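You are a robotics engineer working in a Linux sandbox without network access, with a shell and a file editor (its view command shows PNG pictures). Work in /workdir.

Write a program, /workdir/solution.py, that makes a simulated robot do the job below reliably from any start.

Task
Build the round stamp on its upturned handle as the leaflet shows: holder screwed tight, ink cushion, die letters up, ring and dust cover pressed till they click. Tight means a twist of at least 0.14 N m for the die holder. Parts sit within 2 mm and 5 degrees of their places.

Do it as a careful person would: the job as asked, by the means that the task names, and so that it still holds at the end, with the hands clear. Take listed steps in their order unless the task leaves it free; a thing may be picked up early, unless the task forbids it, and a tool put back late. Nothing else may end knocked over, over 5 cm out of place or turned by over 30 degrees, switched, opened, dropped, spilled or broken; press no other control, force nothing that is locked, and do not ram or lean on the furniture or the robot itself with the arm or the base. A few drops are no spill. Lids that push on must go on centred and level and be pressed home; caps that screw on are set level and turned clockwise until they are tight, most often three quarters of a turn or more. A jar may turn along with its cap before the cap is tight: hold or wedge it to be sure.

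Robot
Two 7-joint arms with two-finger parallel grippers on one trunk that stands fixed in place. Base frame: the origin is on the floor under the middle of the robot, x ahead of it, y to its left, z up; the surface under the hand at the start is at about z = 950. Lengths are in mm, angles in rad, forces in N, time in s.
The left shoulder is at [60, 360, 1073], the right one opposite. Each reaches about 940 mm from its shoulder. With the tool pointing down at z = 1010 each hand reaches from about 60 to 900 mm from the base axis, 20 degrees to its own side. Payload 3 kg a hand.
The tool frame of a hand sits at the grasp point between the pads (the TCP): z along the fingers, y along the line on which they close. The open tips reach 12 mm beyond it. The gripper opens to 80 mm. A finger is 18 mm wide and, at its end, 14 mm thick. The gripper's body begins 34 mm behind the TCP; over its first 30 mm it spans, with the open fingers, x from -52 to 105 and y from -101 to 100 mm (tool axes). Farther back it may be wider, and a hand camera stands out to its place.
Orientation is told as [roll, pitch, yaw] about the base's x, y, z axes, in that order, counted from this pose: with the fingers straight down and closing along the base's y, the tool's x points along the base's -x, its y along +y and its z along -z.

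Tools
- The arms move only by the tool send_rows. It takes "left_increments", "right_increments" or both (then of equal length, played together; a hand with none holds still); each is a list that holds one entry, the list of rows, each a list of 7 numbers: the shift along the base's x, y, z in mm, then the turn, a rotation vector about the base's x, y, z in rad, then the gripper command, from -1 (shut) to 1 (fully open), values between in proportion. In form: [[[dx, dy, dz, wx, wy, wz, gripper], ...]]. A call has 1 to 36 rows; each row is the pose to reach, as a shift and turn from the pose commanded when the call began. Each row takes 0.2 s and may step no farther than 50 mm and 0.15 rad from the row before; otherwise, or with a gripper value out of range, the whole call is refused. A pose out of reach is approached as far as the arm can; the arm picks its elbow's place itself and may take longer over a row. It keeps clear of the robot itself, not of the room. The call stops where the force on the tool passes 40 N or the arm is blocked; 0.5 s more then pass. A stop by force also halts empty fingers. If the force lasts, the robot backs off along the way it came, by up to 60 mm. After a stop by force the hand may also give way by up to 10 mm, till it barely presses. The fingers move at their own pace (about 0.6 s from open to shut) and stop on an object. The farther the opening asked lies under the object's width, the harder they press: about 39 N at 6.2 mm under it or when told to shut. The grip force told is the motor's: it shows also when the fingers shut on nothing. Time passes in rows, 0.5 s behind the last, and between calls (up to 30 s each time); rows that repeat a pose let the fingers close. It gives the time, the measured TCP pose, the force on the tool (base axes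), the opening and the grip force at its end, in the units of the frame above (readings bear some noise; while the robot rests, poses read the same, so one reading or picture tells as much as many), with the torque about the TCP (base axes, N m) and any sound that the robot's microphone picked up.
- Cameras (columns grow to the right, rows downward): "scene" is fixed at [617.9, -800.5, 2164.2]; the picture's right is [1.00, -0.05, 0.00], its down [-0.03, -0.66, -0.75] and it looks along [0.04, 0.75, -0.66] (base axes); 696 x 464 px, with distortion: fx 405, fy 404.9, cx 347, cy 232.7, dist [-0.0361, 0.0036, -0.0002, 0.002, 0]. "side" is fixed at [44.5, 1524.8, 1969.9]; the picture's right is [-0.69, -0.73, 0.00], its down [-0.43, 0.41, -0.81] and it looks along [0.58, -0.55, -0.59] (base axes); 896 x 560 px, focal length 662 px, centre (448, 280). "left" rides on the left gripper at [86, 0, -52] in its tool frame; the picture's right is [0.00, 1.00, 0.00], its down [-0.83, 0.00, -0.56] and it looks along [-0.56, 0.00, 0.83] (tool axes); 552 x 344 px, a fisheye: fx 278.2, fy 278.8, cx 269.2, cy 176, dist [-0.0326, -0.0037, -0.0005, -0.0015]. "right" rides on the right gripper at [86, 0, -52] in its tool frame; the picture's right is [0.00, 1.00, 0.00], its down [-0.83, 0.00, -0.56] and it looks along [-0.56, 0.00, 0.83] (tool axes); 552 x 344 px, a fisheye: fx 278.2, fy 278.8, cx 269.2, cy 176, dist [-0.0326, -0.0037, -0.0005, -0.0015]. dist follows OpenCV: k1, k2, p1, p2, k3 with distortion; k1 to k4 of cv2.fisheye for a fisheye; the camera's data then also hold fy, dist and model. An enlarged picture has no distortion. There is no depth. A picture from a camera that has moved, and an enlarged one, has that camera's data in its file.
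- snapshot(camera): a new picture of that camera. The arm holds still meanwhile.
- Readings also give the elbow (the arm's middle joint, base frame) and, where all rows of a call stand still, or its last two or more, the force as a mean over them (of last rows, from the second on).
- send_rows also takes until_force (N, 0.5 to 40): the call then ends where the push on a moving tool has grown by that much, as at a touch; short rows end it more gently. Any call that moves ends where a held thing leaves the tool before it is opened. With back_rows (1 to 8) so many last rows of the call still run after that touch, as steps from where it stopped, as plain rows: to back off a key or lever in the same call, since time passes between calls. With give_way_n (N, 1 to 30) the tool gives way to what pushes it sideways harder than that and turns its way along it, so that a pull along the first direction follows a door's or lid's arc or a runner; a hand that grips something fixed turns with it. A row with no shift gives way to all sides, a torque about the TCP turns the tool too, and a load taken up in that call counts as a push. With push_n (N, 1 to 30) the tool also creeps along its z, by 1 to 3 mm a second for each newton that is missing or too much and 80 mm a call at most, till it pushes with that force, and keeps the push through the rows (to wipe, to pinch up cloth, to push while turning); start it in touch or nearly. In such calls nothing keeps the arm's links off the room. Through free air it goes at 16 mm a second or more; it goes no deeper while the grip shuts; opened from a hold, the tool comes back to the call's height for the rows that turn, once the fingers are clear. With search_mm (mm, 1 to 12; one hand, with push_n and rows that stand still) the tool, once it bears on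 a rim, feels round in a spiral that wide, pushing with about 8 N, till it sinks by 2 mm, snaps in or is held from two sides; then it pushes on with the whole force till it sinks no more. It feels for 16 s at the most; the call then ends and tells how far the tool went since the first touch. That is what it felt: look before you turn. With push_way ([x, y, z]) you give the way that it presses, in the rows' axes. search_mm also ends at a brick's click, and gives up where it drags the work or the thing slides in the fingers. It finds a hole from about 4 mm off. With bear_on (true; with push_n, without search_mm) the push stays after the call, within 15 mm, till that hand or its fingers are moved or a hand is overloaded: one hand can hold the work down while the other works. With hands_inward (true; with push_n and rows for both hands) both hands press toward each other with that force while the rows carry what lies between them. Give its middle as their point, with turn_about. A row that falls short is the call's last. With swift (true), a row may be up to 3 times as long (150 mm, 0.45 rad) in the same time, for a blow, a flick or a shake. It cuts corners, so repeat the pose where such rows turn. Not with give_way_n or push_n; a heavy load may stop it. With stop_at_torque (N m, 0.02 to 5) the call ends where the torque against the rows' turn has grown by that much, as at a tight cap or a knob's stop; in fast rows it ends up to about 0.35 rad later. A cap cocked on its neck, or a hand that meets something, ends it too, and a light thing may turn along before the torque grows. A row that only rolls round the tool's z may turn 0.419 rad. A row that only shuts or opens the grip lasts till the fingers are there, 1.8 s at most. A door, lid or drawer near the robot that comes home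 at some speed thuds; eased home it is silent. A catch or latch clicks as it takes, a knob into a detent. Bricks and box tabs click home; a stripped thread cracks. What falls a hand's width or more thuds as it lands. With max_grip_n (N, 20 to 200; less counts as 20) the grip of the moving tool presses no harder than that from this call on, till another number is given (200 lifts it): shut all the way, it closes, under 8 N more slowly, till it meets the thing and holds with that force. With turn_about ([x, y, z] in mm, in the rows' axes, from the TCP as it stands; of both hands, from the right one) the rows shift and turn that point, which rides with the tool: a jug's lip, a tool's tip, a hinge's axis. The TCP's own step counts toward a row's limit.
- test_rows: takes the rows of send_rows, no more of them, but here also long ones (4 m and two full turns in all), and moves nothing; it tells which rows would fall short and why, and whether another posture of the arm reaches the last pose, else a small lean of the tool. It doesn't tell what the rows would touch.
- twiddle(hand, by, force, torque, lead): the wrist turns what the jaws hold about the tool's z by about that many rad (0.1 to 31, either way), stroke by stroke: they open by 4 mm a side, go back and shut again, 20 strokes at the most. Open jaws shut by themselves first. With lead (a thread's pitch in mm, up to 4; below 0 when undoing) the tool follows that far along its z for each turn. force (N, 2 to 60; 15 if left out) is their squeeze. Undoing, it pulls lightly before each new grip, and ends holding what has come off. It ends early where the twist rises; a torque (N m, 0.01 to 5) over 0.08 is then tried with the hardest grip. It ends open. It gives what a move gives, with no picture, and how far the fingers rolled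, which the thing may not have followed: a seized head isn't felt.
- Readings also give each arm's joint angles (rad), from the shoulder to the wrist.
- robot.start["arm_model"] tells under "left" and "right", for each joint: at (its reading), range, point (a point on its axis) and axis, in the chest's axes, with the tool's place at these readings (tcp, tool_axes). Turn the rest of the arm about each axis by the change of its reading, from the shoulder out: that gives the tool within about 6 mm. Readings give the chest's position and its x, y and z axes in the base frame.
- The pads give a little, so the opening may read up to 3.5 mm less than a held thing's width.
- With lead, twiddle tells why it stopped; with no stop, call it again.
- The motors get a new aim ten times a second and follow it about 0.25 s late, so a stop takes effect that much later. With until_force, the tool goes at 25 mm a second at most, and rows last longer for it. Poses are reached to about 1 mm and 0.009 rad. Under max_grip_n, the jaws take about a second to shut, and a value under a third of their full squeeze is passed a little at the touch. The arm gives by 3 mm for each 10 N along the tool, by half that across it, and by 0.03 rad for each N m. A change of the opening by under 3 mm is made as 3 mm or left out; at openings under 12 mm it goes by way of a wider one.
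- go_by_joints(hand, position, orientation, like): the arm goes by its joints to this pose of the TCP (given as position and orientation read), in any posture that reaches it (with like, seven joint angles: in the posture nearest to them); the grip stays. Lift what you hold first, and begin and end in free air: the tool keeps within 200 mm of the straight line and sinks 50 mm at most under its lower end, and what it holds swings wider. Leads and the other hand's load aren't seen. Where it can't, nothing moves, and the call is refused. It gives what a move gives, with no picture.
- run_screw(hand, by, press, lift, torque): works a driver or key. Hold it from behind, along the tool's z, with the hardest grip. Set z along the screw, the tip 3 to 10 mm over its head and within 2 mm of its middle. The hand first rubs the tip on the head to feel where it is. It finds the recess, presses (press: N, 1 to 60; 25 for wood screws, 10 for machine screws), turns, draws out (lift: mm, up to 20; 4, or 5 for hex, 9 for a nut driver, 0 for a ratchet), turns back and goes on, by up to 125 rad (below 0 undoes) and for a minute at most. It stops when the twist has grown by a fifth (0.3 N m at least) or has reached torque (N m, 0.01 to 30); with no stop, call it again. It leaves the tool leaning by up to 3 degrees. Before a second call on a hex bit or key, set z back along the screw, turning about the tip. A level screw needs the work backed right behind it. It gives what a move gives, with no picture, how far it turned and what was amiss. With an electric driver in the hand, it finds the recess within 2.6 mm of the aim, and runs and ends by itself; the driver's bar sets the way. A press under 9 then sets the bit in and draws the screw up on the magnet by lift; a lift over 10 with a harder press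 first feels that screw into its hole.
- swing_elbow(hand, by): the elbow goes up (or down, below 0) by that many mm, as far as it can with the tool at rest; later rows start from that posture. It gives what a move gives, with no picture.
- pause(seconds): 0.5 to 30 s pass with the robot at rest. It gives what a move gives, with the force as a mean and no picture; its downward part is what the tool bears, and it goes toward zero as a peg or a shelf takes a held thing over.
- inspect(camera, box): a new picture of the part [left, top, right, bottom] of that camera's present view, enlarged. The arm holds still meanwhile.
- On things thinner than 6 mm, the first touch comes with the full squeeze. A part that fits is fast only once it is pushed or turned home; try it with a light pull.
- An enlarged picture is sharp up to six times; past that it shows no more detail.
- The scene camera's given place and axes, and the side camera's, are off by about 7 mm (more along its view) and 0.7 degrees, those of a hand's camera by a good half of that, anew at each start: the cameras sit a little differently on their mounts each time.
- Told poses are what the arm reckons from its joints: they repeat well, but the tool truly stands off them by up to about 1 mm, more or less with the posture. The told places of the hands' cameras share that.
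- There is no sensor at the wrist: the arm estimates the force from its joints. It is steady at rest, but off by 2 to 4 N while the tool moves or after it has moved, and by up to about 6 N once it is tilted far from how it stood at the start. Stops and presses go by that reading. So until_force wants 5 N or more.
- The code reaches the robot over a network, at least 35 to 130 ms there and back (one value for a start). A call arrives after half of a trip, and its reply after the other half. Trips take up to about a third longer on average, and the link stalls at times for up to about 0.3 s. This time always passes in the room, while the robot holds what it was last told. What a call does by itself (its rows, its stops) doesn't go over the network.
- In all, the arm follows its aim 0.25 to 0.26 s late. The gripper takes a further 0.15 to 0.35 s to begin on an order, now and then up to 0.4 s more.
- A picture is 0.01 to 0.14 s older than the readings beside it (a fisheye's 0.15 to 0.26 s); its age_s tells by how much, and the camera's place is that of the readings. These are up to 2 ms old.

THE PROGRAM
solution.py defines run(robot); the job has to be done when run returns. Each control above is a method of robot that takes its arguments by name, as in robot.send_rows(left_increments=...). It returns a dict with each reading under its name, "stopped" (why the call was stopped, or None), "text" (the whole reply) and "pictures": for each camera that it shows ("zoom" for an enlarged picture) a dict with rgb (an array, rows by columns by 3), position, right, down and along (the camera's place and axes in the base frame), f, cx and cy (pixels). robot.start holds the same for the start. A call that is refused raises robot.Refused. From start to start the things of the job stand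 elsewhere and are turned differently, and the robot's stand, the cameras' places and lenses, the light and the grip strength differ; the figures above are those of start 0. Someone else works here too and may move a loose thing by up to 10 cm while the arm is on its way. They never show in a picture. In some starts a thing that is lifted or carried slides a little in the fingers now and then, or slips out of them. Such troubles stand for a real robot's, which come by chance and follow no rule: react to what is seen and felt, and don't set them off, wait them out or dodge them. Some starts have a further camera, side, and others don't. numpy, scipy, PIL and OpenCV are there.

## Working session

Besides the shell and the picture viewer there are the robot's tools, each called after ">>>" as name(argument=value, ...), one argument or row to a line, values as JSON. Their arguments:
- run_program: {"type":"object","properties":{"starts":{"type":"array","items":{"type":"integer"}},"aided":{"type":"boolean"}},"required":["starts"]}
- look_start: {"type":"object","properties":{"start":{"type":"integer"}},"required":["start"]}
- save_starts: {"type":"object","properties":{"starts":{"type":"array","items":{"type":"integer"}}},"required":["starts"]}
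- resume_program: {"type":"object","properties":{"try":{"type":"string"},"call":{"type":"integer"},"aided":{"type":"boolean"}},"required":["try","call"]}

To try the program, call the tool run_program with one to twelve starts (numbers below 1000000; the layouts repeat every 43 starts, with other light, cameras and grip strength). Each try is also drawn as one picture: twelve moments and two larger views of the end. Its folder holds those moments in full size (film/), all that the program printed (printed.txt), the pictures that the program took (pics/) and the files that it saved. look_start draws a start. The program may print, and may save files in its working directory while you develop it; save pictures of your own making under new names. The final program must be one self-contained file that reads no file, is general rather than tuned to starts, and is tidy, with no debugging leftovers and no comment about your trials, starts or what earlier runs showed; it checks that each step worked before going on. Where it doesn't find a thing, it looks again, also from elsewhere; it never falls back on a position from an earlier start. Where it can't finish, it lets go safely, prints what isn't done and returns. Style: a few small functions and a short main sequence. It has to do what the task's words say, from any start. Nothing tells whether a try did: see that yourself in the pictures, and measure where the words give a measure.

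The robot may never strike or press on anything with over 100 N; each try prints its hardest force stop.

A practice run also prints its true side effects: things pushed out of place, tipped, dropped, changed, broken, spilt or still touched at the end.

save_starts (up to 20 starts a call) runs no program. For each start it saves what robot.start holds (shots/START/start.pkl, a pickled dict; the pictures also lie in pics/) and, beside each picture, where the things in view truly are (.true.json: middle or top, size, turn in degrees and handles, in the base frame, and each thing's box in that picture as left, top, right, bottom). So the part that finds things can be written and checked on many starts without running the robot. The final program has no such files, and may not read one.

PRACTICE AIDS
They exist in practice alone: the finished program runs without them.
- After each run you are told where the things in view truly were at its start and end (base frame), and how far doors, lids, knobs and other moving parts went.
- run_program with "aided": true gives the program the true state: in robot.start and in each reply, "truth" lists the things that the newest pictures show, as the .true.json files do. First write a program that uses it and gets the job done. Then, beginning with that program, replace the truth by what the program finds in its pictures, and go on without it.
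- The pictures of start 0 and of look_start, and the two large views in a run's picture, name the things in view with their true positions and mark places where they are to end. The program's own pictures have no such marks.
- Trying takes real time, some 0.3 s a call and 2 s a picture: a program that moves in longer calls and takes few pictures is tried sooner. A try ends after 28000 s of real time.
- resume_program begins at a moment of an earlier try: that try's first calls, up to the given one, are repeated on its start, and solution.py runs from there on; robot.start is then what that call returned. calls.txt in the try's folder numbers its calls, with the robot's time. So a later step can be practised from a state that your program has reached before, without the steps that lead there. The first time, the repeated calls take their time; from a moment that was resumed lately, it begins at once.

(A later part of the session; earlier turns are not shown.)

```bash
cd /workdir && grep -v "inexact\|until_force': [67]} .*  $" runs/026_start27/printed.txt | cut -c1-190 | grep -v "send 12 {'push\|grip die holder \[ *[34]" | head -120
```

```text
survey  {'handle': array([740., 214., 945.]), 'die holder': array([723., 127., 952.]), 'ink cushion': array([725.,   0., 964.]), 'rubber die': array([725., -80., 967.]), 'retaining ring': ar
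  85.1 l #19 look handle share=0.79 at=[739.15 211.94 949.91] d=[-0.08 -1.84  5.36] tilt=0.0 err=[ 0.15 -0.06 -0.09] ttilt=0 tyaw=-86.0
 101.0 l grip handle [ 738.9  211.8 1004.2] lean [-0. -0.] yaw=-1.57 w 28.0 F [ 0.5  1.  -0.2] 
 105.7 l #20 hold handle share=0.86 off=[ 0.52  0.03 -0.75] tilt=[-0.01  0.05] w=28.0 err=[ 0.19 -0.49 -0.25] ttilt=0 tyaw=-89.0 
 110.3 l   send 17 {'until_force': 6} p [ 446.3  -52.7 1004.4] yaw=-1.64 F [-0.6  0.3  0.2] Tz 0.0 w 28.0 STOP stopped in row 12 (left hand 
 112.0 l   send 9 {'until_force': 7} p [ 445.8  -52.2 1004.4] yaw=-1.64 F [-0.6  0.8  0.5] Tz 0.24 w 28.0 STOP stopped in row 5 (left hand) 
 115.5 l #21 look handle share=0.82 at=[445.38 -51.98 949.97] d=[-0.62  0.02 -0.03] tilt=0.0 err=[ 0.38  0.02 -0.03] ttilt=0 tyaw=-89.0
 119.3 l #22 look die holder share=0.19 the die holder is not where it was
the die holder is not where it was
survey  {'die holder': array([645., 188., 948.]), 'ink cushion': array([725.,   0., 964.]), 'rubber die': array([725., -80., 967.]), 'retaining ring': array([861.,  99., 951.]), 'handle': ar
 198.9 l #39 look die holder share=0.85 at=[646.06 186.01 950.18] d=[ 1.62 -2.15  1.94] tilt=0.0 err=[0.06 0.01 0.43] ttilt=0 tyaw=178.0
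 207.0 l grip die holder [646.  186.3 976.4] lean [-0.01  0.  ] yaw=-1.57 w 43.0 F [ 0.  -0.7 -0.5] 
 208.2 l   send 4 {} p [ 646.2  185.9 1021.7] yaw=-1.58 F [ 0.5  0.2 -1. ] Tz 0.08 w 25.5 STOP the die holder is not in the 
the die holder is not in the fingers
survey  {'die holder': array([658., 187., 954.]), 'ink cushion': array([725.,   0., 964.]), 'rubber die': array([725., -80., 967.]), 'retaining ring': array([861.,  99., 951.]), 'dust cover'
 289.9 l #56 look die holder share=0.85 at=[658.27 184.95 950.51] d=[ 2.16 -2.58 -3.08] tilt=0.0 err=[ 0.27 -0.05  0.76] ttilt=0 tyaw=176.0
 303.2 l grip die holder [658.3 185.1 976.8] lean [-0.  0.] yaw=-1.57 w 43.0 F [0.1 0.  0.2] 
 307.7 l #57 hold die holder share=0.86 off=[-0.15  0.2   6.87] tilt=[0.17 0.02] w=42.3 err=[0.28 0.03 0.38] ttilt=0 tyaw=165.0 
 310.9 l #58 hold die holder share=0.87 off=[-0.14  0.2   6.87] tilt=[0.15 0.02] w=42.3 err=[ 0.17 -0.16  0.48] ttilt=1 tyaw=-175.0 
 315.4 l   send 16 {'until_force': 6} p [446.2 160.6 983.2] yaw=-1.30 F [-0.1  0.5  0. ] Tz 0.19 w 42.3 STOP stopped in row 12 (left hand 
 317.0 l   send 9 {'until_force': 7} p [446.2 160.3 983.2] yaw=-1.29 F [ 0.6  0.7 -0.5] Tz 0.15 w 42.3 STOP stopped in row 5 (left hand) 
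 322.2 l #59 look die holder share=0.85 at=[446.   160.18 950.12] d=[0.   0.18 0.12] tilt=0.0 err=[0.   0.18 0.37] ttilt=0 tyaw=-175.0
 338.1 l #60 hold die holder share=0.84 off=[ 0.22  0.19 -0.16] tilt=[0.39 0.04] w=42.7 err=[0.61 0.25 0.71] ttilt=0 tyaw=166.0 
 338.1 l #61 look handle share=0.84 at=[445.83 -51.74 950.15] d=[ 2.13 -0.43  0.15] tilt=0.0 err=[0.83 0.26 0.15] ttilt=0 tyaw=-89.0
 346.3 l   send 17 {'until_force': 6} p [ 445.7  -52.  1035.5] yaw=-1.64 F [-0.7  0.3  0.4] Tz 0.07 w 42.7 STOP stopped in row 16 (left hand 
 348.2 l lower 58.9042805803133 wanted 59 off [ 0.38 -0.18]
 359.1 l   send 36 {'push_n': 15} p [ 446.4  -51.8 1034.8] yaw=-3.98 F [-1.7  0.7 15. ] Tz 0.17 w 42.7  
 359.1 l stroke 15 0.29327317432068867 handle [447.0, -52.0, 982.0] -91.0 holder [447.0, -52.0, 1021.0] 32.0 rel 123.0
 366.8 l #63 look die holder share=0.86 at=[ 446.52  -51.57 1008.93] d=[0.68 0.18 4.77] tilt=0.0 err=[-0.48  0.43  0.18] ttilt=0 tyaw=31.0
 398.4 l   send 36 {'push_n': 30} p [ 448.9  -54.6 1032. ] yaw=-3.98 F [ 0.5  0.5 29.4] Tz 0.07 w 42.7  
 398.4 l stroke 30 1.1979355803940734 handle [448.0, -54.0, 982.0] -98.0 holder [448.0, -54.0, 1020.0] 120.0 rel 218.0
 435.7 l   send 36 {'push_n': 30} p [ 449.8  -55.8 1031. ] yaw=-3.98 F [-2.6  2.8 30.9] Tz 0.0 w 42.7  
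 435.7 l stroke 30 0.8975673030653297 handle [450.0, -56.0, 982.0] -101.0 holder [450.0, -56.0, 1019.0] -150.0 rel 311.0
 471.4 l   send 36 {'push_n': 30} p [ 452.5  -58.2 1030.2] yaw=-3.99 F [ 2.2 -2.2 30.8] Tz 0.07 w 42.7  
 471.4 l stroke 30 1.1986850273956406 handle [452.0, -58.0, 982.0] -108.0 holder [452.0, -58.0, 1018.0] -59.0 rel 49.0
 503.3 l   send 36 {'push_n': 30} p [ 455.2  -60.7 1029.6] yaw=-3.99 F [ 1.9  1.  29. ] Tz -0.07 w 42.7  
 503.3 l stroke 30 1.7970677615262503 handle [455.0, -60.0, 982.0] -111.0 holder [455.0, -60.0, 1017.0] 31.0 rel 142.0
 538.0 l   send 36 {'push_n': 30} p [ 456.1  -64.4 1028.7] yaw=-3.98 F [-1.7 -0.4 31.1] Tz 0.26 w 42.7  
 538.0 l stroke 30 1.9964234391491118 handle [456.0, -64.0, 982.0] -143.0 holder [456.0, -64.0, 1016.0] 120.0 rel 263.0
 574.9 l   send 36 {'push_n': 30} p [ 457.5  -66.9 1028.4] yaw=-3.98 F [-2.1  1.5 27.6] Tz 0.09 w 42.7  
 574.9 l stroke 30 0.09967126399908466 handle [456.0, -66.0, 982.0] -51.0 holder [456.0, -66.0, 1016.0] -149.0 rel 262.0
 607.5 l   send 36 {'push_n': 30} p [ 458.1  -70.  1028.3] yaw=-3.99 F [-2.1 -2.3 30. ] Tz 0.25 w 42.7  
 607.5 l stroke 30 0.2986455795356733 handle [458.0, -70.0, 982.0] 39.0 holder [458.0, -70.0, 1016.0] -59.0 rel 262.0
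 642.1 l   send 36 {'push_n': 30} p [ 459.5  -72.7 1028.3] yaw=-3.99 F [-1.9  1.1 31.9] Tz 0.45 w 42.7  
 642.1 l stroke 30 0.1991452607555857 handle [459.0, -72.0, 982.0] 130.0 holder [459.0, -72.0, 1016.0] 31.0 rel 261.0
 678.3 l   send 36 {'push_n': 30} p [ 459.8  -76.1 1028.4] yaw=-3.99 F [-0.9 -2.8 30.1] Tz -0.01 w 42.7  
 678.3 l stroke 30 0.19775139590944946 handle [459.0, -76.0, 982.0] -140.0 holder [459.0, -76.0, 1016.0] 121.0 rel 261.0
 687.5 l #73 look die holder share=0.41 the die holder is not where it was
 687.5 l inspect die holder the die holder is not where it was
the die holder is not where it was
survey  {'ink cushion': array([725.,   0., 964.]), 'rubber die': array([725., -80., 968.]), 'retaining ring': array([861.,  98., 951.]), 'die holder': array([ 458.,  -74., 1004.]), 'handle':
 770.9 r #90 look die holder share=0.85 at=[ 459.16  -72.74 1004.08] d=[1.65 0.84 0.08] tilt=0.0 err=[0.16 0.26 0.33] ttilt=0 tyaw=120.0
 797.0 r   send 36 {'push_n': 30} p [ 461.4  -72.2 1028.9] yaw=-0.90 F [ 0.9 -5.2 31.1] Tz 0.31 w 42.7  
 797.0 r stroke 30 0.1936358764561419 handle [462.0, -72.0, 982.0] -50.0 holder [462.0, -72.0, 1016.0] -151.0 rel 259.0
 831.2 r   send 36 {'push_n': 30} p [ 464.6  -72.6 1028.8] yaw=-0.90 F [ 1.  -2.  32.1] Tz 0.4 w 42.7  
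 831.2 r stroke 30 0.8958710990438021 handle [466.0, -75.0, 982.0] 40.0 holder [466.0, -75.0, 1016.0] -61.0 rel 259.0
 867.7 r   send 36 {'push_n': 30} p [ 467.7  -72.6 1028.8] yaw=-0.91 F [ 0.6 -2.1 28.6] Tz 0.36 w 42.7  
 867.7 r stroke 30 0.09484541048470874 handle [469.0, -74.0, 982.0] 131.0 holder [469.0, -74.0, 1016.0] 29.0 rel 258.0
 904.6 r   send 36 {'push_n': 30} p [ 470.6  -72.7 1028.8] yaw=-0.92 F [ 3.  -4.6 31. ] Tz 0.13 w 42.7  
 904.6 r stroke 30 0.29575275789034094 handle [472.0, -75.0, 982.0] -139.0 holder [472.0, -75.0, 1016.0] 118.0 rel 257.0
 941.5 r   send 36 {'push_n': 30} p [ 473.7  -72.4 1028.8] yaw=-0.92 F [ 1.4 -2.9 31.3] Tz 0.33 w 42.7  
 941.5 r stroke 30 0.49735695465619756 handle [475.0, -74.0, 982.0] -48.0 holder [475.0, -74.0, 1016.0] -151.0 rel 257.0
 973.6 r   send 36 {'push_n': 30} p [ 476.6  -73.5 1028.6] yaw=-0.92 F [ 0.9 -4.8 28.7] Tz 0.47 w 42.7  
 973.6 r stroke 30 -0.001630527500651624 handle [478.0, -75.0, 982.0] 43.0 holder [478.0, -75.0, 1016.0] -61.0 rel 256.0
1009.8 r   send 36 {'push_n': 30} p [ 479.3  -73.9 1029. ] yaw=-0.93 F [ 2.6 -3.6 30.2] Tz 0.33 w 42.7  
1009.8 r stroke 30 -0.10408953530793497 handle [479.0, -74.0, 982.0] 133.0 holder [479.0, -74.0, 1016.0] 28.0 rel 255.0
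1043.1 r   send 36 {'push_n': 30} p [ 482.6  -74.9 1028.8] yaw=-0.93 F [ 3.6 -2.8 31.6] Tz 0.42 w 42.7  
1043.1 r stroke 30 0.09685725569750048 handle [484.0, -76.0, 982.0] -138.0 holder [484.0, -76.0, 1016.0] 118.0 rel 256.0
1078.7 r   send 36 {'push_n': 30} p [ 485.4  -76.1 1028.7] yaw=-0.93 F [ 2.6 -3.8 29.9] Tz 0.44 w 42.7  
1078.7 r stroke 30 0.0966863182693487 handle [487.0, -78.0, 982.0] -48.0 holder [487.0, -78.0, 1016.0] -153.0 rel 255.0
1087.2 r #100 look die holder share=0.40 the die holder is not where it was
1087.2 r inspect die holder the die holder is not where it was
the die holder is not where it was
survey  {'ink cushion': array([725.,   0., 964.]), 'rubber die': array([725., -80., 966.]), 'retaining ring': array([861.,  98., 951.]), 'dust cover': array([ 795., -101.,  954.]), 'die hold
1165.7 r #117 look die holder share=0.86 at=[ 485.47  -76.9  1004.23] d=[ 0.09 -1.94  0.23] tilt=0.0 err=[-0.53  0.1   0.48] ttilt=0 tyaw=-154.0
1189.4 r   send 36 {'push_n': 30} p [ 487.8  -77.  1028.8] yaw=-0.94 F [ 0.8 -1.3 29.3] Tz 0.27 w 42.7  
1189.4 r stroke 30 0.09810647732092548 handle [488.0, -77.0, 982.0] 40.0 holder [488.0, -77.0, 1016.0] -64.0 rel 256.0
1225.1 r   send 36 {'push_n': 30} p [ 491.2  -76.2 1028.9] yaw=-0.94 F [ 1.2 -2.2 31.6] Tz 0.3 w 42.7  
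1225.1 r stroke 30 0.8974227052420929 handle [492.0, -77.0, 982.0] 131.0 holder [492.0, -77.0, 1016.0] 26.0 rel 255.0
1262.0 r   send 36 {'push_n': 30} p [ 494.3  -76.7 1028.8] yaw=-0.94 F [ 0.6 -0.9 29.5] Tz 0.26 w 42.7  
1262.0 r stroke 30 0.39562131455659255 handle [496.0, -79.0, 982.0] -140.0 holder [496.0, -79.0, 1016.0] 116.0 rel 256.0
1294.0 r   send 36 {'push_n': 30} p [ 497.1  -76.6 1028.9] yaw=-0.95 F [ 1.7 -0.5 29.6] Tz 0.26 w 42.7  
1294.0 r stroke 30 -0.003484608638359532 handle [498.0, -78.0, 982.0] -49.0 holder [498.0, -78.0, 1016.0] -154.0 rel 255.0
1331.1 r   send 36 {'push_n': 30} p [ 499.7  -76.7 1029. ] yaw=-0.95 F [-0.4 -2.7 32.4] Tz 0.2 w 42.7  
1331.1 r stroke 30 0.296476033530098 handle [501.0, -78.0, 982.0] 41.0 holder [501.0, -78.0, 1016.0] -63.0 rel 256.0
1357.5 r grip die holder [ 500.5  -77.7 1029.4] lean [0. 0.] yaw=3.75 w 42.7 F [1.9 1.9 1.1] 
1368.4 r   send 36 {'push_n': 30} p [ 502.8  -77.8 1028.7] yaw=-0.96 F [ 1.6 -1.7 31.7] Tz 0.25 w 42.7  
1368.4 r stroke 30 0.2968441330759788 handle [504.0, -80.0, 982.0] 131.0 holder [504.0, -80.0, 1016.0] 27.0 rel 256.0
1390.9 r grip die holder [ 503.4  -78.4 1030. ] lean [0.   0.01] yaw=3.73 w 42.7 F [0.  0.1 4.5] 
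1401.8 r   send 36 {'push_n': 30} p [ 505.7  -78.5 1029. ] yaw=-0.96 F [ 2.2 -2.7 30.6] Tz 0.23 w 42.7  
1401.8 r stroke 30 0.2959499388709901 handle [507.0, -80.0, 982.0] -139.0 holder [507.0, -80.0, 1016.0] 116.0 rel 255.0
1424.3 r grip die holder [ 506.3  -79.1 1029. ] lean [0. 0.] yaw=3.73 w 42.7 F [1.  1.1 1.3] 
1435.2 r   send 36 {'push_n': 30} p [ 509.   -78.2 1028.5] yaw=-0.96 F [ 2.6  0.5 29.8] Tz 0.22 w 43.0  
1435.2 r stroke 30 0.2980801559745032 handle [510.0, -80.0, 982.0] -48.0 holder [510.0, -80.0, 1016.0] -153.0 rel 255.0
1457.5 r grip die holder [ 509.2  -78.3 1028.9] lean [ 0.   -0.01] yaw=3.73 w 42.7 F [2.9 1.1 0.4] 
1468.4 r   send 36 {'push_n': 30} p [ 512.1  -76.9 1028.5] yaw=-0.96 F [ 3.5  0.  32.2] Tz 0.23 w 42.7  
1468.4 r stroke 30 0.4010124699256039 handle [514.0, -79.0, 982.0] 40.0 holder [514.0, -79.0, 1016.0] -65.0 rel 255.0
1478.6 r #127 look die holder share=0.43 at=[ 495.66  -67.8  1003.3 ] d=[12.36  7.84 -0.89] tilt=10.3 err=[-13.26  12.89  -0.64] ttilt=0 tyaw=-64.0
1478.6 r inspect die holder (np.float64(-0.6962686662873239), np.float64(0.18003944708873887))
1482.2 r #128 look ink cushion share=0.96 at=[725.66  -0.39 969.86] d=[ 0.56 -0.52  5.62] tilt=0.0 err=[ 0.66 -0.39  0.36] ttilt=0 tyaw=-90.0
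1493.5 r grip ink cushion [726.1  -0.2 985.5] lean [0. 0.] yaw=-0.78 w 36.4 F [3.5 3.1 0.3] 
1499.6 r #129 hold ink cushion share=0.89 off=[ 0.41 -0.22 -0.04] tilt=[-0.69 -0.  ] w=36.4 err=[ 0.68 -0.02  0.54] ttilt=0 tyaw=35.0 
1499.6 r #130 look die holder share=0.34 the die holder is not where it was
the die holder is not where it was
1502.4 r #131 hold ink cushion share=0.93 off=[-0.51 -0.18  0.75] tilt=[0.75 0.  ] w=36.4 err=[ 0.42  1.06 -0.35] ttilt=1 tyaw=52.0 
1507.4 r   send 16 {'until_force': 6} p [462.  123.8 965.4] yaw=1.70 F [1.6 2.  1.6] Tz 0.16 w 36.4 STOP stopped in row 14 (right han 
1509.2 r   send 8 {'until_force': 7} p [461.9 123.6 965.4] yaw=1.70 F [0.9 2.  1.7] Tz 0.19 w 36.4 STOP stopped in row 6 (right hand 
survey  {'ink cushion': array([460., 124., 944.]), 'rubber die': array([724., -80., 968.]), 'retaining ring': array([861.,  98., 951.]), 'dust cover': array([ 795., -101.,  955.]), 'die hold
1590.0 l #148 look ink cushion share=0.87 at=[460.65 121.58 947.9 ] d=[ 1.18 -2.29  3.37] tilt=14.3 err=[-0.72 -0.82 -1.71] ttilt=0 tyaw=52.0
1599.1 l grip ink cushion [459.8 120.7 966. ] lean [ 0.15 -0.15] yaw=-2.36 w 36.4 F [0.3 0.6 0.3] 
1604.0 l #149 hold ink cushion share=0.95 off=[-1.32  0.18  1.38] tilt=[12.31  0.  ] w=36.4 err=[ 0.43 -0.58 -1.18] ttilt=14 tyaw=126.0 
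1608.8 l   send 17 {'until_force': 6} p [463.2 257.9 966.3] yaw=-1.06 F [1.  1.  1.1] Tz -0.01 w 36.4 STOP stopped in row 13 (left hand 
1610.3 l   send 8 {'until_force': 7} p [463.8 257.3 966.1] yaw=-1.06 F [0.7 1.4 0. ] Tz 0.0 w 36.4 STOP stopped in row 4 (left hand) 
1615.8 l #150 look ink cushion share=0.97 at=[462.62 259.58 949.81] d=[ 0.62 -0.42 -0.19] tilt=0.0 err=[ 0.62 -0.42  0.31] ttilt=0 tyaw=127.0
1627.3 l grip ink cushion [462.7 259.6 964.7] lean [ 0. -0.] yaw=-1.05 w 36.4 F [0.8 1.3 0.8] 
1632.0 l #151 hold ink cushion share=0.91 off=[-0.39  0.12 -0.23] tilt=[0.51 0.01] w=36.4 err=[ 0.61 -1.16 -0.37] ttilt=1 tyaw=95.0 
1632.0 l #152 look die holder share=0.86 at=[ 511.73  -80.36 1004.08] d=[ 1.58 -2.4   0.08] tilt=0.0 err=[ 0.73 -0.36  0.33] ttilt=0 tyaw=-64.0
1640.9 l   send 14 {'until_force': 6} p [ 511.2  -80.1 1041.2] yaw=-1.59 F [0.3 1.6 1.2] Tz 0.04 w 36.4 STOP stopped in row 13 (left hand 
1642.6 l   send 6 {'until_force': 7} p [ 511.2  -80.1 1041.2] yaw=-1.59 F [0.3 1.6 1.2] Tz -0.01 w 36.4 STOP stopped in row 5 (left hand) 
1642.6 l lower 76.04501707361919 wanted 76.0 off [-0.36  0.04]
```

```bash
cd /workdir && grep -n "43[0-9]\.[0-9] s\|42[3-9]\.[0-9] s" runs/026_start37/calls.txt; ls dev; ls runs
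```

```text
210:210 423.6 s send_rows
211:211 426.6 s send_rows
212:212 434.4 s send_rows
213:213 434.4 s inspect
214:214 435.6 s send_rows
215:215 436.8 s send_rows
216:216 437.9 s send_rows
__pycache__
base.py
build.py
cal1.py
grid1.py
grid2.py
lib.py
mont.py
pads1.py
pads2.py
pads3.py
prof1.py
st1.py
t1.py
t10.py
t11.py
t12.py
t2.py
t3.py
t4.py
t5.py
t6.py
t7.py
t8.py
t9.py
x_log.py
x_survey.py
002_start1
005_start2
006_start2
007_start2
008_start2
009_start45
010_start37
011_start37
012_start37
013_start37
014_start37
015_start37
016_start37
017_start0
018_start0
019_start0
019_start27
020_start1
020_start11
020_start14
020_start3
020_start5
020_start8
021_start8
022_start37
023_start37
024_start16
024_start2
024_start21
024_start27
024_start30
024_start34
024_start40
024_start9
025_start27
025_start37
026_start27
026_start37
```

```bash
cd /workdir && cat > solution.py <<'EOF'
import numpy as np
np.set_printoptions(precision=2, suppress=True, linewidth=200)
def run(robot):
    def go(rows, **o):
        return robot.send_rows(left_increments=[[[*map(float,r[:3]),0,0,float(r[3]),-1] for r in rows]], **o)
    def line(d, n, still=2):
        return [np.array(d)*(k+1)/n for k in range(n)]+[np.array(d,float)]*still
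    def show(tag, r): print(tag, r['t'], np.array(r['left_position']), np.array(r['left_ft_force']), r['left_torque'], r['stopped'] and r['stopped'][:70])
    show('lift', go(line([0,0,14,0],4)))
    for rep in range(2):
        for force in (0, 30, 15):
            go(line([0,0,0,4.5],12))
            o={}
            if force:
                r=go(line([0,0,-16,0],14),until_force=6); o=dict(push_n=force); show('push',go([[0,0,0,0]]*10,**o))
            T=[]
            for k in range(15):
                r=go(line([0,0,0,-0.3],3,2 if rep==0 else 0),**o); T.append(r['left_torque'][2])
            print('force',force,'mean',np.mean(T),'sd',np.std(T),np.array(T))
            if force: show('lift', go(line([0,0,14,0],4)))
    go(line([0,0,0,2.2],6))
    for force in (0,30,15):
        o={}
        if force:
            r=go(line([0,0,-16,0],14),until_force=6); o=dict(push_n=force); show('push',go([[0,0,0,0]]*10,**o))
        for d in ([15,0,0,0],[-15,0,0,0],[15,0,0,0],[-15,0,0,0],[0,15,0,0],[0,-15,0,0],[0,15,0,0],[0,-15,0,0]):
            show(f'drag {force} {d[:2]}', go(line(d,6,0),**o))
        if force: show('lift', go(line([0,0,14,0],4)))
    go(line([0,0,0,2.3],6))
    for force in (0,30):
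        o={}
        if force:
            r=go(line([0,0,-16,0],14),until_force=6); o=dict(push_n=force); show('push',go([[0,0,0,0]]*10,**o))
        tot=0
        for th in (0.06,0.1,0.14,0.18,0.22,0.28):
            try:
                r=go(line([0,0,0,-0.7],7,0),stop_at_torque=th,**o); show(f'stop {force} {th}',r)
            except robot.Refused as e: print('refused',e)
        if not force: go(line([0,0,0,3.5],10))
EOF
```

```text
(no output)
```

>>> resume_program(
  try="runs/026_start37",
  call=212,
)

```text
start 37: the program ran to its end; ended at 693 s after 156 calls; force stops 0; side effects: rs holder is still touched; picture: runs/027_start37/film.png
truly, at the start (base frame, mm): stamp handle middle [589.0, 132.0, 982.0], turned -75.0 degrees; ink cushion middle [585.0, -83.0, 973.0], turned -91.0 degrees; rubber die middle [584.0, -163.0, 974.0], turned -91.0 degrees; die holder middle [583.0, 17.0, 971.0], turned 80.0 degrees; retaining ring middle [665.0, -11.0, 966.0], turned -142.0 degrees; dust cover middle [692.0, -133.0, 968.0], turned 26.0 degrees; round stamp leaflet middle [670.0, 393.0, 1083.0], turned -93.0 degrees; invoice book middle [478.0, 200.0, 954.0], turned -90.0 degrees; copia fiel stamp middle [458.0, -100.0, 980.0], turned -90.0 degrees; ink pad middle [470.0, -230.0, 957.0], turned -90.0 degrees; pagado stamp middle [458.0, 0.0, 980.0], turned -90.0 degrees; red jar lid middle [915.0, 184.0, 1124.0], turned -90.0 degrees; order book middle [478.0, 400.0, 954.0], turned -90.0 degrees; highlighter middle [887.0, 174.0, 1051.0], turned 19.0 degrees; stamp parts board middle [625.0, -84.0, 960.0], turned -91.0 degrees; highlighter middle [895.0, 206.0, 1038.0], turned -48.0 degrees
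truly, at the end (base frame, mm): stamp handle middle [328.0, -73.0, 982.0], turned 76.0 degrees; ink cushion middle [585.0, -83.0, 973.0], turned -91.0 degrees; rubber die middle [584.0, -163.0, 974.0], turned -91.0 degrees; die holder middle [328.0, -73.0, 1016.0], turned -110.0 degrees; retaining ring middle [665.0, -11.0, 966.0], turned -142.0 degrees; dust cover middle [692.0, -133.0, 968.0], turned 26.0 degrees; copia fiel stamp middle [458.0, -100.0, 980.0], turned -90.0 degrees; pagado stamp middle [458.0, 0.0, 980.0], turned -90.0 degrees; ink pad middle [470.0, -230.0, 957.0], turned -90.0 degrees; stamp parts board middle [625.0, -84.0, 960.0], turned -91.0 degrees; invoice book middle [478.0, 200.0, 954.0], turned -90.0 degrees
truly, parts that move: tape dispenser roll turns from 0 (shut) to 360 (open) degrees: 0 at the start, 0 to 0 on the way, 0 at the end
g 30 [0, -15] 639.9 [ 325.3  -62.7 1028.8] [ 0.5 11.  27.8] [0.09, 0.19, -0.29] None
lift 641.7 [ 322.9  -63.2 1028.8] [-0.5  2.6 -0.6] [-0.13, -0.16, -0.27] None
push 645.8 [ 323.5  -63.7 1028.8] [-0.6  3.5 14.6] [0.12, -0.15, -0.21] None
drag 15 [15, 0] 647.5 [ 337.9  -64.6 1028.8] [-4.2  1.9 13.5] [-0.19, -0.21, -0.36] None
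drag 15 [-15, 0] 649.3 [ 325.5  -64.2 1028.9] [ 6.6  0.1 12.8] [0.02, 0.02, -0.23] None
drag 15 [15, 0] 651.0 [ 337.6  -64.2 1028.8] [-5.2  0.1 12.4] [0.02, -0.28, -0.31] None
drag 15 [-15, 0] 652.8 [ 325.6  -63.9 1029.1] [ 4.7  0.9 14. ] [0.11, 0.05, -0.17] None
drag 15 [0, 15] 654.6 [ 323.8  -50.8 1028.9] [-0.9 -4.7 14. ] [0.02, -0.2, -0.11] None
drag 15 [0, -15] 656.4 [ 324.1  -63.2 1028.8] [ 1.5  6.4 12.1] [-0.17, -0.1, -0.28] None
drag 15 [0, 15] 658.1 [ 323.6  -51.5 1029. ] [-1.7 -6.  15.4] [0.24, -0.32, -0.05] None
drag 15 [0, -15] 660.0 [ 324.2  -63.5 1028.8] [-0.2  4.9 13.4] [-0.05, -0.03, -0.23] None
lift 661.7 [ 322.9  -62.8 1036.5] [ 0.3  0.5 -2.6] [-0.05, -0.02, -0.25] None
stop 0 0.06 665.9 [ 323.2  -63.3 1036.1] [0.  1.1 0.3] [-0.05, -0.15, -0.23] None
stop 0 0.1 667.7 [ 323.1  -63.4 1036. ] [-0.3  2.3 -0.8] [-0.08, -0.22, -0.16] stopped in row 6 (left hand): the torque grew by the amount asked; the
stop 0 0.14 670.0 [ 323.3  -63.7 1035.8] [ 0.2  1.6 -1.6] [0.07, -0.03, -0.31] None
stop 0 0.18 671.1 [ 323.4  -63.6 1036.2] [-0.5  0.6 -2. ] [0.05, 0.06, -0.02] stopped in row 3 (left hand): the torque grew by the amount asked; the
stop 0 0.22 673.1 [ 323.1  -64.  1036.5] [-1.1  1.3 -1.4] [-0.04, -0.31, -0.26] None
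stop 0 0.28 675.4 [ 323.4  -63.5 1036.2] [-0.1  0.4 -0.4] [0.2, -0.02, -0.14] None
push 683.3 [ 323.2  -64.7 1028.9] [-6.1  6.2 28.7] [0.55, -0.07, -0.15] None
stop 30 0.06 684.2 [ 323.2  -64.7 1029. ] [-0.6  0.6  1.3] [-0.01, -0.19, -0.05] stopped in row 2 (left hand): the torque grew by the amount asked; the
stop 30 0.1 685.8 [ 325.4  -66.6 1029. ] [-1.9  1.4  2.2] [0.02, -0.21, -0.32] stopped in row 6 (left hand): the torque grew by the amount asked; the
stop 30 0.14 686.8 [ 325.5  -67.6 1028.8] [-1.4  1.8  2.8] [0.15, -0.01, -0.19] stopped in row 3 (left hand): the torque grew by the amount asked; the
stop 30 0.18 688.7 [ 326.5  -69.3 1028.9] [0.4 0.1 1.6] [0.2, -0.03, -0.01] stopped in row 5 (left hand): the torque grew by the amount asked; the
stop 30 0.22 690.6 [ 328.2  -72.4 1028.7] [-0.8 -0.7 29.1] [0.2, -0.18, 0.0] None
stop 30 0.28 692.6 [ 328.   -72.8 1028.7] [-2.2 -0.1 29. ] [0.11, 0.05, 0.05] None
```

```bash
cd /workdir && cut -c1-220 runs/027_start37/printed.txt | head -48
```

```text
lift 436.1 [ 323.3  -63.4 1029.1] [-0.3 -0.4  2.6] [0.02, -0.14, -0.18] None
force 0 mean -0.164 sd 0.07812809993849844 [-0.01 -0.22 -0.17 -0.11 -0.25 -0.16 -0.27 -0.22 -0.21  0.02 -0.19 -0.19 -0.17 -0.12 -0.19]
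push 470.4 [ 323.4  -64.1 1028.7] [-4.5  3.9 29.8] [0.46, -0.13, -0.17] None
force 30 mean -0.07266666666666666 sd 0.08370317928383739 [-0.04 -0.11 -0.11 -0.18 -0.11 -0.12 -0.05 -0.15 -0.1   0.2  -0.06 -0.1  -0.05 -0.09 -0.02]
lift 495.8 [ 323.2  -64.1 1028.6] [-0.2 -0.7  4.4] [-0.09, -0.09, -0.19] None
push 503.2 [ 323.8  -63.4 1028.7] [-2.8  3.1 16.8] [0.11, -0.32, -0.28] None
force 15 mean -0.08933333333333332 sd 0.07575985451118261 [-0.05 -0.06  0.01 -0.21 -0.02  0.   -0.12 -0.11 -0.14  0.02 -0.06 -0.08 -0.11 -0.24 -0.17]
lift 528.6 [ 323.3  -63.5 1035.3] [-0.4  1.8 -2.8] [-0.19, -0.07, -0.15] None
force 0 mean -0.16933333333333334 sd 0.08266129014774018 [-0.16 -0.19 -0.24 -0.11 -0.16 -0.03 -0.18 -0.28 -0.32 -0.21 -0.2  -0.06 -0.25 -0.08 -0.07]
push 557.9 [ 324.   -63.6 1029. ] [-3.8  7.1 29.5] [0.15, -0.08, -0.21] None
force 30 mean -0.015333333333333329 sd 0.12674734272910376 [ 0.04  0.11  0.17  0.03 -0.12 -0.19 -0.09 -0.06  0.08  0.05 -0.01  0.03  0.   -0.35  0.08]
lift 577.7 [ 323.   -63.3 1029. ] [ 0.1 -0.1  2.8] [0.1, -0.13, -0.03] None
push 585.0 [ 323.5  -63.9 1028.6] [-1.6  2.3 14. ] [0.14, 0.04, -0.12] None
force 15 mean -0.13866666666666666 sd 0.0998576764978815 [-0.18 -0.14 -0.19 -0.18 -0.25  0.   -0.14  0.05 -0.18 -0.02 -0.12 -0.28 -0.13 -0.02 -0.3 ]
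lift 604.5 [ 323.   -63.3 1034.7] [ 0.5  0.3 -1.8] [0.03, -0.17, -0.38] None
drag 0 [15, 0] 608.5 [ 338.6  -62.8 1035.2] [-1.5  0.9 -0.7] [0.09, -0.2, -0.04] None
drag 0 [-15, 0] 610.2 [ 323.6  -63.4 1035.1] [ 0.9  0.3 -1.5] [0.09, -0.14, -0.12] None
drag 0 [15, 0] 612.0 [ 337.8  -62.8 1034.9] [-1.7  0.1 -0.5] [0.13, -0.17, -0.18] None
drag 0 [-15, 0] 613.8 [ 322.9  -63.4 1035. ] [ 1.   0.4 -1.8] [0.07, 0.13, -0.05] None
drag 0 [0, 15] 615.5 [ 323.7  -48.  1035.4] [-0.8 -0.4 -1.8] [0.29, -0.32, -0.38] None
drag 0 [0, -15] 617.3 [ 323.   -63.5 1034.9] [-0.6  2.1 -1.6] [-0.05, -0.17, -0.25] None
drag 0 [0, 15] 619.1 [ 323.2  -48.2 1034.8] [-0.1 -0.1 -0.1] [0.04, -0.16, -0.27] None
drag 0 [0, -15] 620.9 [ 323.1  -62.8 1035.4] [-0.1  2.3 -0.1] [-0.28, -0.18, -0.1] None
push 625.8 [ 323.5  -64.5 1028.7] [-2.8  6.  28.7] [0.18, 0.03, -0.12] None
drag 30 [15, 0] 627.5 [ 337.3  -65.5 1028.7] [-7.5 -1.1 28. ] [0.41, 0.12, -0.32] None
drag 30 [-15, 0] 629.3 [ 327.8  -64.8 1029. ] [ 7.8  0.9 26.6] [0.28, -0.11, -0.08] None
drag 30 [15, 0] 631.1 [ 336.2  -66.  1028.8] [-9.1  1.3 30. ] [0.28, -0.02, -0.04] None
drag 30 [-15, 0] 632.9 [ 327.4  -65.3 1028.9] [ 7.5  1.  26.9] [0.05, -0.21, -0.26] None
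drag 30 [0, 15] 634.6 [ 324.5  -52.7 1029.2] [ 0.4 -9.1 29.3] [0.27, 0.13, -0.08] None
drag 30 [0, -15] 636.4 [ 325.2  -63.1 1029. ] [ 1.7 10.6 28.2] [-0.06, 0.26, -0.26] None
drag 30 [0, 15] 638.2 [ 324.4  -53.2 1028.9] [-2.1 -9.5 28.7] [0.0, 0.05, -0.11] None
drag 30 [0, -15] 639.9 [ 325.3  -62.7 1028.8] [ 0.5 11.  27.8] [0.09, 0.19, -0.29] None
lift 641.7 [ 322.9  -63.2 1028.8] [-0.5  2.6 -0.6] [-0.13, -0.16, -0.27] None
push 645.8 [ 323.5  -63.7 1028.8] [-0.6  3.5 14.6] [0.12, -0.15, -0.21] None
drag 15 [15, 0] 647.5 [ 337.9  -64.6 1028.8] [-4.2  1.9 13.5] [-0.19, -0.21, -0.36] None
drag 15 [-15, 0] 649.3 [ 325.5  -64.2 1028.9] [ 6.6  0.1 12.8] [0.02, 0.02, -0.23] None
drag 15 [15, 0] 651.0 [ 337.6  -64.2 1028.8] [-5.2  0.1 12.4] [0.02, -0.28, -0.31] None
drag 15 [-15, 0] 652.8 [ 325.6  -63.9 1029.1] [ 4.7  0.9 14. ] [0.11, 0.05, -0.17] None
drag 15 [0, 15] 654.6 [ 323.8  -50.8 1028.9] [-0.9 -4.7 14. ] [0.02, -0.2, -0.11] None
drag 15 [0, -15] 656.4 [ 324.1  -63.2 1028.8] [ 1.5  6.4 12.1] [-0.17, -0.1, -0.28] None
drag 15 [0, 15] 658.1 [ 323.6  -51.5 1029. ] [-1.7 -6.  15.4] [0.24, -0.32, -0.05] None
drag 15 [0, -15] 660.0 [ 324.2  -63.5 1028.8] [-0.2  4.9 13.4] [-0.05, -0.03, -0.23] None
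lift 661.7 [ 322.9  -62.8 1036.5] [ 0.3  0.5 -2.6] [-0.05, -0.02, -0.25] None
stop 0 0.06 665.9 [ 323.2  -63.3 1036.1] [0.  1.1 0.3] [-0.05, -0.15, -0.23] None
stop 0 0.1 667.7 [ 323.1  -63.4 1036. ] [-0.3  2.3 -0.8] [-0.08, -0.22, -0.16] stopped in row 6 (left hand): the torque grew by the amount asked; the
stop 0 0.14 670.0 [ 323.3  -63.7 1035.8] [ 0.2  1.6 -1.6] [0.07, -0.03, -0.31] None
stop 0 0.18 671.1 [ 323.4  -63.6 1036.2] [-0.5  0.6 -2. ] [0.05, 0.06, -0.02] stopped in row 3 (left hand): the torque grew by the amount asked; the
stop 0 0.22 673.1 [ 323.1  -64.  1036.5] [-1.1  1.3 -1.4] [-0.04, -0.31, -0.26] None
```

```bash
cd /workdir && for r in runs/01[0-6]_start37 runs/02[23]_start37; do echo "== $r $(wc -l < $r/printed.txt) $(wc -l < $r/calls.txt) $(tail -1 $r/calls.txt)"; done; grep -l "right_increments\|'right'" runs/01[0-6]_start37/solution.py runs/02[23]_start37/solution.py; wc -l dev/base.py
```

```text
== runs/010_start37 15 89 89 137.9 s inspect
== runs/011_start37 3 44 44 76.8 s inspect
== runs/012_start37 14 87 87 188.1 s send_rows
== runs/013_start37 72 182 182 414.2 s send_rows
== runs/014_start37 26 235 235 469.7 s inspect
== runs/015_start37 30 330 330 595.7 s inspect
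== runs/016_start37 79 384 384 629.2 s inspect
== runs/022_start37 32 137 137 172.3 s send_rows
== runs/023_start37 0 69 69 85.5 s inspect
runs/010_start37/solution.py
runs/011_start37/solution.py
runs/012_start37/solution.py
runs/013_start37/solution.py
runs/014_start37/solution.py
runs/015_start37/solution.py
runs/016_start37/solution.py
runs/022_start37/solution.py
runs/023_start37/solution.py
70 dev/base.py
```

```bash
cd /workdir && cat dev/base.py; for r in 013 014 015 016; do echo "=========== $r"; sed -n '/^def run/,$p' runs/${r}_start37/solution.py | cut -c1-220; done
```

```text
import numpy as np, cv2, os, pickle, time
from scipy.spatial.transform import Rotation as Rot
R0=np.diag([-1.,1.,-1.])
def split(R,mid=1.14):
    """tilt rotvec (horizontal) and yaw in (-2.0, 4.28)"""
    up=-R[:,2]; ax=np.cross([0,0,1.],up); s=np.linalg.norm(ax)
    t=ax/s*np.arctan2(s,up[2]) if s>1e-9 else np.zeros(3)
    M=Rot.from_rotvec(-t).as_matrix()@R@R0
    return t,(np.arctan2(M[1,0],M[0,0])-mid+np.pi)%(2*np.pi)+mid-np.pi
def join(t,yaw): return Rot.from_rotvec(t).as_matrix()@Rot.from_rotvec([0,0,yaw]).as_matrix()@R0
class Rig:
    def __init__(s,robot):
        s.r=robot; s.last=robot.start; s.truth={}; s.n=0
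        s.note(robot.start)
        s.g={h:(1.0 if s.last[h+'_finger_force']<5 else -1) for h in('left','right')}
    def note(s,rep):
        if 'left_position' in rep: s.last=rep
        tr=rep.get('truth')
        if tr:
            for t in tr: s.truth[t['name']]=t
        return rep
    def pose(s,h):
        return np.array(s.last[h+'_position'],float), Rot.from_euler('xyz',s.last[h+'_orientation']).as_matrix()@R0
    def move(s,h,p=None,R=None,g=None,step=45,astep=0.13,hold=0,check=True,fine=False,**kw):
        p0,Ra=s.pose(h)
        p=p0 if p is None else np.array(p,float); R=Ra if R is None else R
        if g is not None: s.g[h]=g
        mid=1.14 if h=='right' else -1.14
        (t0,y0),(t1,y1)=split(Ra,mid),split(R,mid); d=p-p0
        n=max(1,int(np.ceil(max(np.linalg.norm(d)/step,np.hypot(np.linalg.norm(t1-t0),y1-y0)/astep))))
        if abs(y1-y0)>2.6:
            s.move(h,(p0+p)/2,join((t0+t1)/2,(y0+y1)/2),step=step,astep=astep); return s.move(h,p,R,step=step,astep=astep,hold=hold,fine=fine)
        rows=[[*(d*f),*Rot.from_matrix(join(t0+(t1-t0)*f,y0+(y1-y0)*f)@Ra.T).as_rotvec(),s.g[h]] for f in np.arange(1,n+1)/n]
        rows+= [rows[-1]]*hold
        rep=s.rows(h,rows,**kw)
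        if check and not kw:
            q,Q=s.pose(h)
            if np.linalg.norm(q-p)>8 or Rot.from_matrix(Q@R.T).magnitude()>0.06: raise RuntimeError('short '+rep['text'])
        if fine: rep=s.move(h,p,R,hold=1)
        return rep
    def rows(s,h,rows,**kw):
        return s.note(s.r.send_rows(**{h+'_increments':[[[float(x) for x in r] for r in rows]]},**kw))
    def cam(s,h):
        p,R=s.pose(h)
        return dict(f=278.2,fy=278.8,cx=269.2,cy=176.,dist=[-0.0326,-0.0037,-0.0005,-0.0015],model='fisheye',position=p+R@[86,0,-52],right=R@[0,1,0],down=R@[-.8275,0,-.5615],along=R@[-.5615,0,.8275])
    def save(s,z,h,name):
        z=dict(z); z['pose']=s.pose(h); z['hand']=h; z['last']={k:v for k,v in s.last.items() if k not in('pictures',)}; z['truth']=dict(s.truth)
        s.n+=1
        name=f'{s.n:03d}_{name}'.replace(' ','_')
        pickle.dump(z,open(name+'.pkl','wb')); cv2.imwrite(name+'.png',z['rgb'][...,::-1])
        return z
    def snap(s,h,name):
        return s.save(s.note(s.r.snapshot(camera=h))['pictures'][h],h,name)
    def look(s,h,pt,rad,name):
        c=s.cam(h)
        u,v=project(c,pt); half=max(46,278*rad/np.linalg.norm(np.array(pt)-c['position']))
        rep=s.note(s.r.inspect(camera=h,box=[max(0,int(u-half)),max(0,int(v-half)),min(552,int(u+half)),min(344,int(v+half))]))
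        return s.save(rep['pictures']['zoom'],h,name)
    def brief(s,rep,h):
        extra=[l for l in rep['text'].split('\n') if not l.startswith(('left_','right_','chest','head','t:','left joints','right joints'))]
        return f"t={rep['t']} p={rep[h+'_position']} o={rep[h+'_orientation']} F={rep[h+'_ft_force']} T={rep[h+'_torque']} w={rep[h+'_grip_width']} ff={rep[h+'_finger_force']} stop={rep['stopped']} {extra}"
def project(c,P):
    d=np.array(P,float)-c['position']; x,y,z=d@c['right'],d@c['down'],d@c['along']
    if c.get('model')=='fisheye':
        r=np.hypot(x,y); th=np.arctan2(r,z); k=c['dist']
        t=th*(1+k[0]*th**2+k[1]*th**4+k[2]*th**6+k[3]*th**8)
        return c['cx']+c['f']*t*x/r, c['cy']+c['fy']*t*y/r
    return c['cx']+c['f']*x/z,c['cy']+c.get('fy',c['f'])*y/z
def ori(yaw=0,pitch=0,roll=0):
    return Rot.from_euler('xyz',[roll,pitch,yaw]).as_matrix()@R0
=========== 013
def run(robot):
    g=Rig(robot); h='right'
    g.note(robot.pause(seconds=0.5)); g.g={'left':1,'right':-1}
    S=np.array([330.3,-60.3,0.])
    def at(p,z): return np.array([p[0],p[1],z])
    def tr(tag,rep):
        g.look('left',at(S,1010),45,tag)
        a,b=[g.truth[n] for n in('stamp handle','die holder')]
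        print(tag,g.brief(rep,h)[:150],rep['stopped'],a['centre'],a['yaw'],b['centre'],b['yaw'],'rel',(b['yaw']-a['yaw'])%360)
    def tz(): return [g.note(robot.pause(seconds=s))[h+'_torque'][2] for s in (0.5,0.5,3,3)]
    print(robot.pause(seconds=2)['text'])
    for k,push in enumerate([15,15,15,15,25,30]):
        print('  free',tz())
        rep=g.rows(h,[[0,0,0,0,0,0,-1]]*8,push_n=push)
        print('  pushed',g.brief(rep,h),tz())
        y=split(g.pose(h)[1])[1]; n=int(round((y+1.0)/0.1))
        rep=g.rows(h,[[0,0,0,0,0,-0.1*(i+1),-1] for i in range(n)],push_n=push)
        tr(f'turn{push}',rep); print('  loaded',tz(),g.last[h+'_ft_force'])
        z=g.pose(h)[0][2]
        g.move(h,g=0.45,hold=3,check=False); g.move(h,at(S,z),ori(1.4),fine=True); rep=g.move(h,g=-1,hold=4)
=========== 014
def run(robot):
    g=Rig(robot); h='right'
    g.note(robot.pause(seconds=0.5)); g.g={'left':1,'right':-1}
    S=np.array([331,-58.5,0.])
    def at(p,z): return np.array([p[0],p[1],z])
    def tr(tag,rep):
        g.look('left',at(S,1010),45,tag)
        a,b=[g.truth[n] for n in('stamp handle','die holder')]
        print(tag,g.brief(rep,h)[:130],(rep['stopped'] or '')[20:90],a['centre'],a['yaw'],b['centre'],b['yaw'],'rel',(b['yaw']-a['yaw'])%360, 'heard' in rep['text'])
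    def unload():
        for k in range(8):
            F=g.last[h+'_ft_force'][2]
            if F<4: break
            g.rows(h,[[0,0,(F-2)*0.3,0,0,0,-1]]*2)
            print('   unload',g.brief(g.last,h)[:100])
    for push in (15,25,30):
        unload(); z=g.pose(h)[0][2]
        g.move(h,g=0.45,hold=3,check=False); g.move(h,at(S,1034),ori(1.4),fine=True); rep=g.move(h,g=-1,hold=4)
        rep=g.rows(h,[[0,0,0,0,0,0,-1]]*8,push_n=push); tr('pushed',rep)
        for k in range(5):
            rep=g.rows(h,[[0,0,0,0,0,-0.06*(i+1),-1] for i in range(6)],push_n=push)
            tr(f'turn{push}',rep)
=========== 015
def run(robot):
    g=Rig(robot); h='right'
    g.note(robot.pause(seconds=0.5)); g.g={'left':1,'right':-1}
    def tr(tag,rep):
        g.look(h,g.pose(h)[0]-[0,0,30],50,tag)
        a,b=[g.truth[n] for n in('stamp handle','die holder')]
        print(tag,'Tz',rep['right_torque'][2],rep['left_torque'][2],'yaw',rep['right_orientation'][2],(rep['stopped'] or '')[30:90],a['yaw'],b['yaw'],'rel',(b['yaw']-a['yaw'])%360, [l for l in rep['text'].split('\n') if 
    for k in range(8):
        F=g.last[h+'_ft_force'][2]
        if F<4: break
        g.rows(h,[[0,0,(F-2)*0.3,0,0,0,-1]]*2)
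    g.move('left',[380,200,1130],ori(-np.pi/2,-0.9))
    g.move(h,[380,-80,1031+140],ori(1.5),step=20,fine=True)
    for thr in (0.05,0.08,0.12,0.16):
        o=[]
        for k in range(4):
            rep=g.rows(h,[[0,0,0,0,0,-0.03*(i+1),-1] for i in range(20)],stop_at_torque=thr)
            o.append(round(1.5-rep['right_orientation'][2],2)); g.move(h,[380,-80,1171],ori(1.5))
        print('free',thr,o)
    g.move(h,[380,-80,1171],ori(1.5),fine=True)
    R=ori(-np.pi/2,-np.pi/2+0.1)
    g.move('left',[380,10,1110],R); g.look('left',[380,-80,1120],50,'pre')
    g.move('left',[380,-78,1102],R,step=15,fine=True)
    rep=g.move('left',g=-1,hold=4); print(g.brief(rep,'left')); tr('held',rep)
    for k in range(24):
        rep=g.rows(h,[[0,0,0,0,0,-0.035*(i+1),-1] for i in range(2)]); tr('step',rep)
=========== 016
def run(robot):
    g=Rig(robot); h='right'
    g.note(robot.pause(seconds=0.5)); g.g={'left':1,'right':-1}
    def at(p,z): return np.array([p[0],p[1],z],float)
    def unload():
        for k in range(8):
            F=g.last[h+'_ft_force'][2]
            if F<4: break
            g.rows(h,[[0,0,(F-2)*0.3,0,0,0,g.g[h]]]*2)
    def tr(tag,rep):
        g.look('left',at(S,1025),40,tag)
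        print(tag,g.brief(rep,h))
        print('     ',[(n[:6],t['centre'],t['tilt'],t['foot_top_z']) for n,t in g.truth.items() if n in('stamp handle','die holder','ink cushion','rubber die','retaining ring','dust cover') and t['centre'][0]<400])
    S=np.array([332,-56.,0])
    unload(); g.move(h,g=0.6,hold=3,check=False); g.move(h,at(S,1110),ori(0),hold=2)
    g.look(h,at(S,1025),45,'top'); S=np.array(g.truth['die holder']['centre']); print(S)
    T={'ink cushion':[585,-83,977],'rubber die':[584,-163,978],'retaining ring':[665,-11,974],'dust cover':[692,-133,976.5]}
    for n,bite,hgt in [('ink cushion',4,7),('rubber die',5.5,8),('retaining ring',9,15),('dust cover',9,17.5)]:
        P=np.array(T[n],float); tcp=P+[0,0,12.8-bite]
        g.move(h,at(P,1110),ori(0),g=0.7,hold=2); g.look(h,P,40,n+'_above')
        g.move(h,tcp,step=25,fine=True); rep=g.move(h,g=-1,hold=4); print(n,g.brief(rep,h))
        g.move(h,g=0.7,hold=3); g.move(h,tcp,ori(1.57),fine=True); rep=g.move(h,g=-1,hold=4); print(n,g.brief(rep,h))
        g.look(h,P,36,n+'_grip')
        g.move(h,at(P,1075),step=15,hold=2); g.look(h,g.pose(h)[0]-[0,0,12],36,n+'_hand')
        g.move(h,at(S,1075),ori(0),step=30,fine=True); tr(n+'_over',g.last)
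        z0=1028+hgt+12.8-bite
        g.move(h,at(S,z0+3),step=10,fine=True); tr(n+'_near',g.last)
        if n in('ink cushion','rubber die'):
            rep=g.rows(h,[[0,0,-1.0*(i+1),0,0,0,-1] for i in range(14)],until_force=6); tr(n+'_touch',rep)
            g.rows(h,[[0,0,0.7,0,0,0,-1]]*2)
            rep=g.move(h,g=0.2,hold=3,check=False); tr(n+'_open',rep)
        else:
            for k in range(12):
                rep=g.rows(h,[[0,0,-1.0*(i+1),0,0,0,-1] for i in range(2)]+[[0,0,-2,0,0,0,-1]]); tr(n+'_down',rep)
                if rep['right_ft_force'][2]>28 or 'heard' in rep['text']: break
            rep=g.rows(h,[[0,0,0,0,0,0,-1]]*8,push_n=28); tr(n+'_push',rep)
            unload(); rep=g.move(h,g=0.7,hold=3,check=False); tr(n+'_open',rep)
        g.move(h,at(S,1110),ori(0),hold=2); g.look(h,at(S,1025),45,n+'_done')
```

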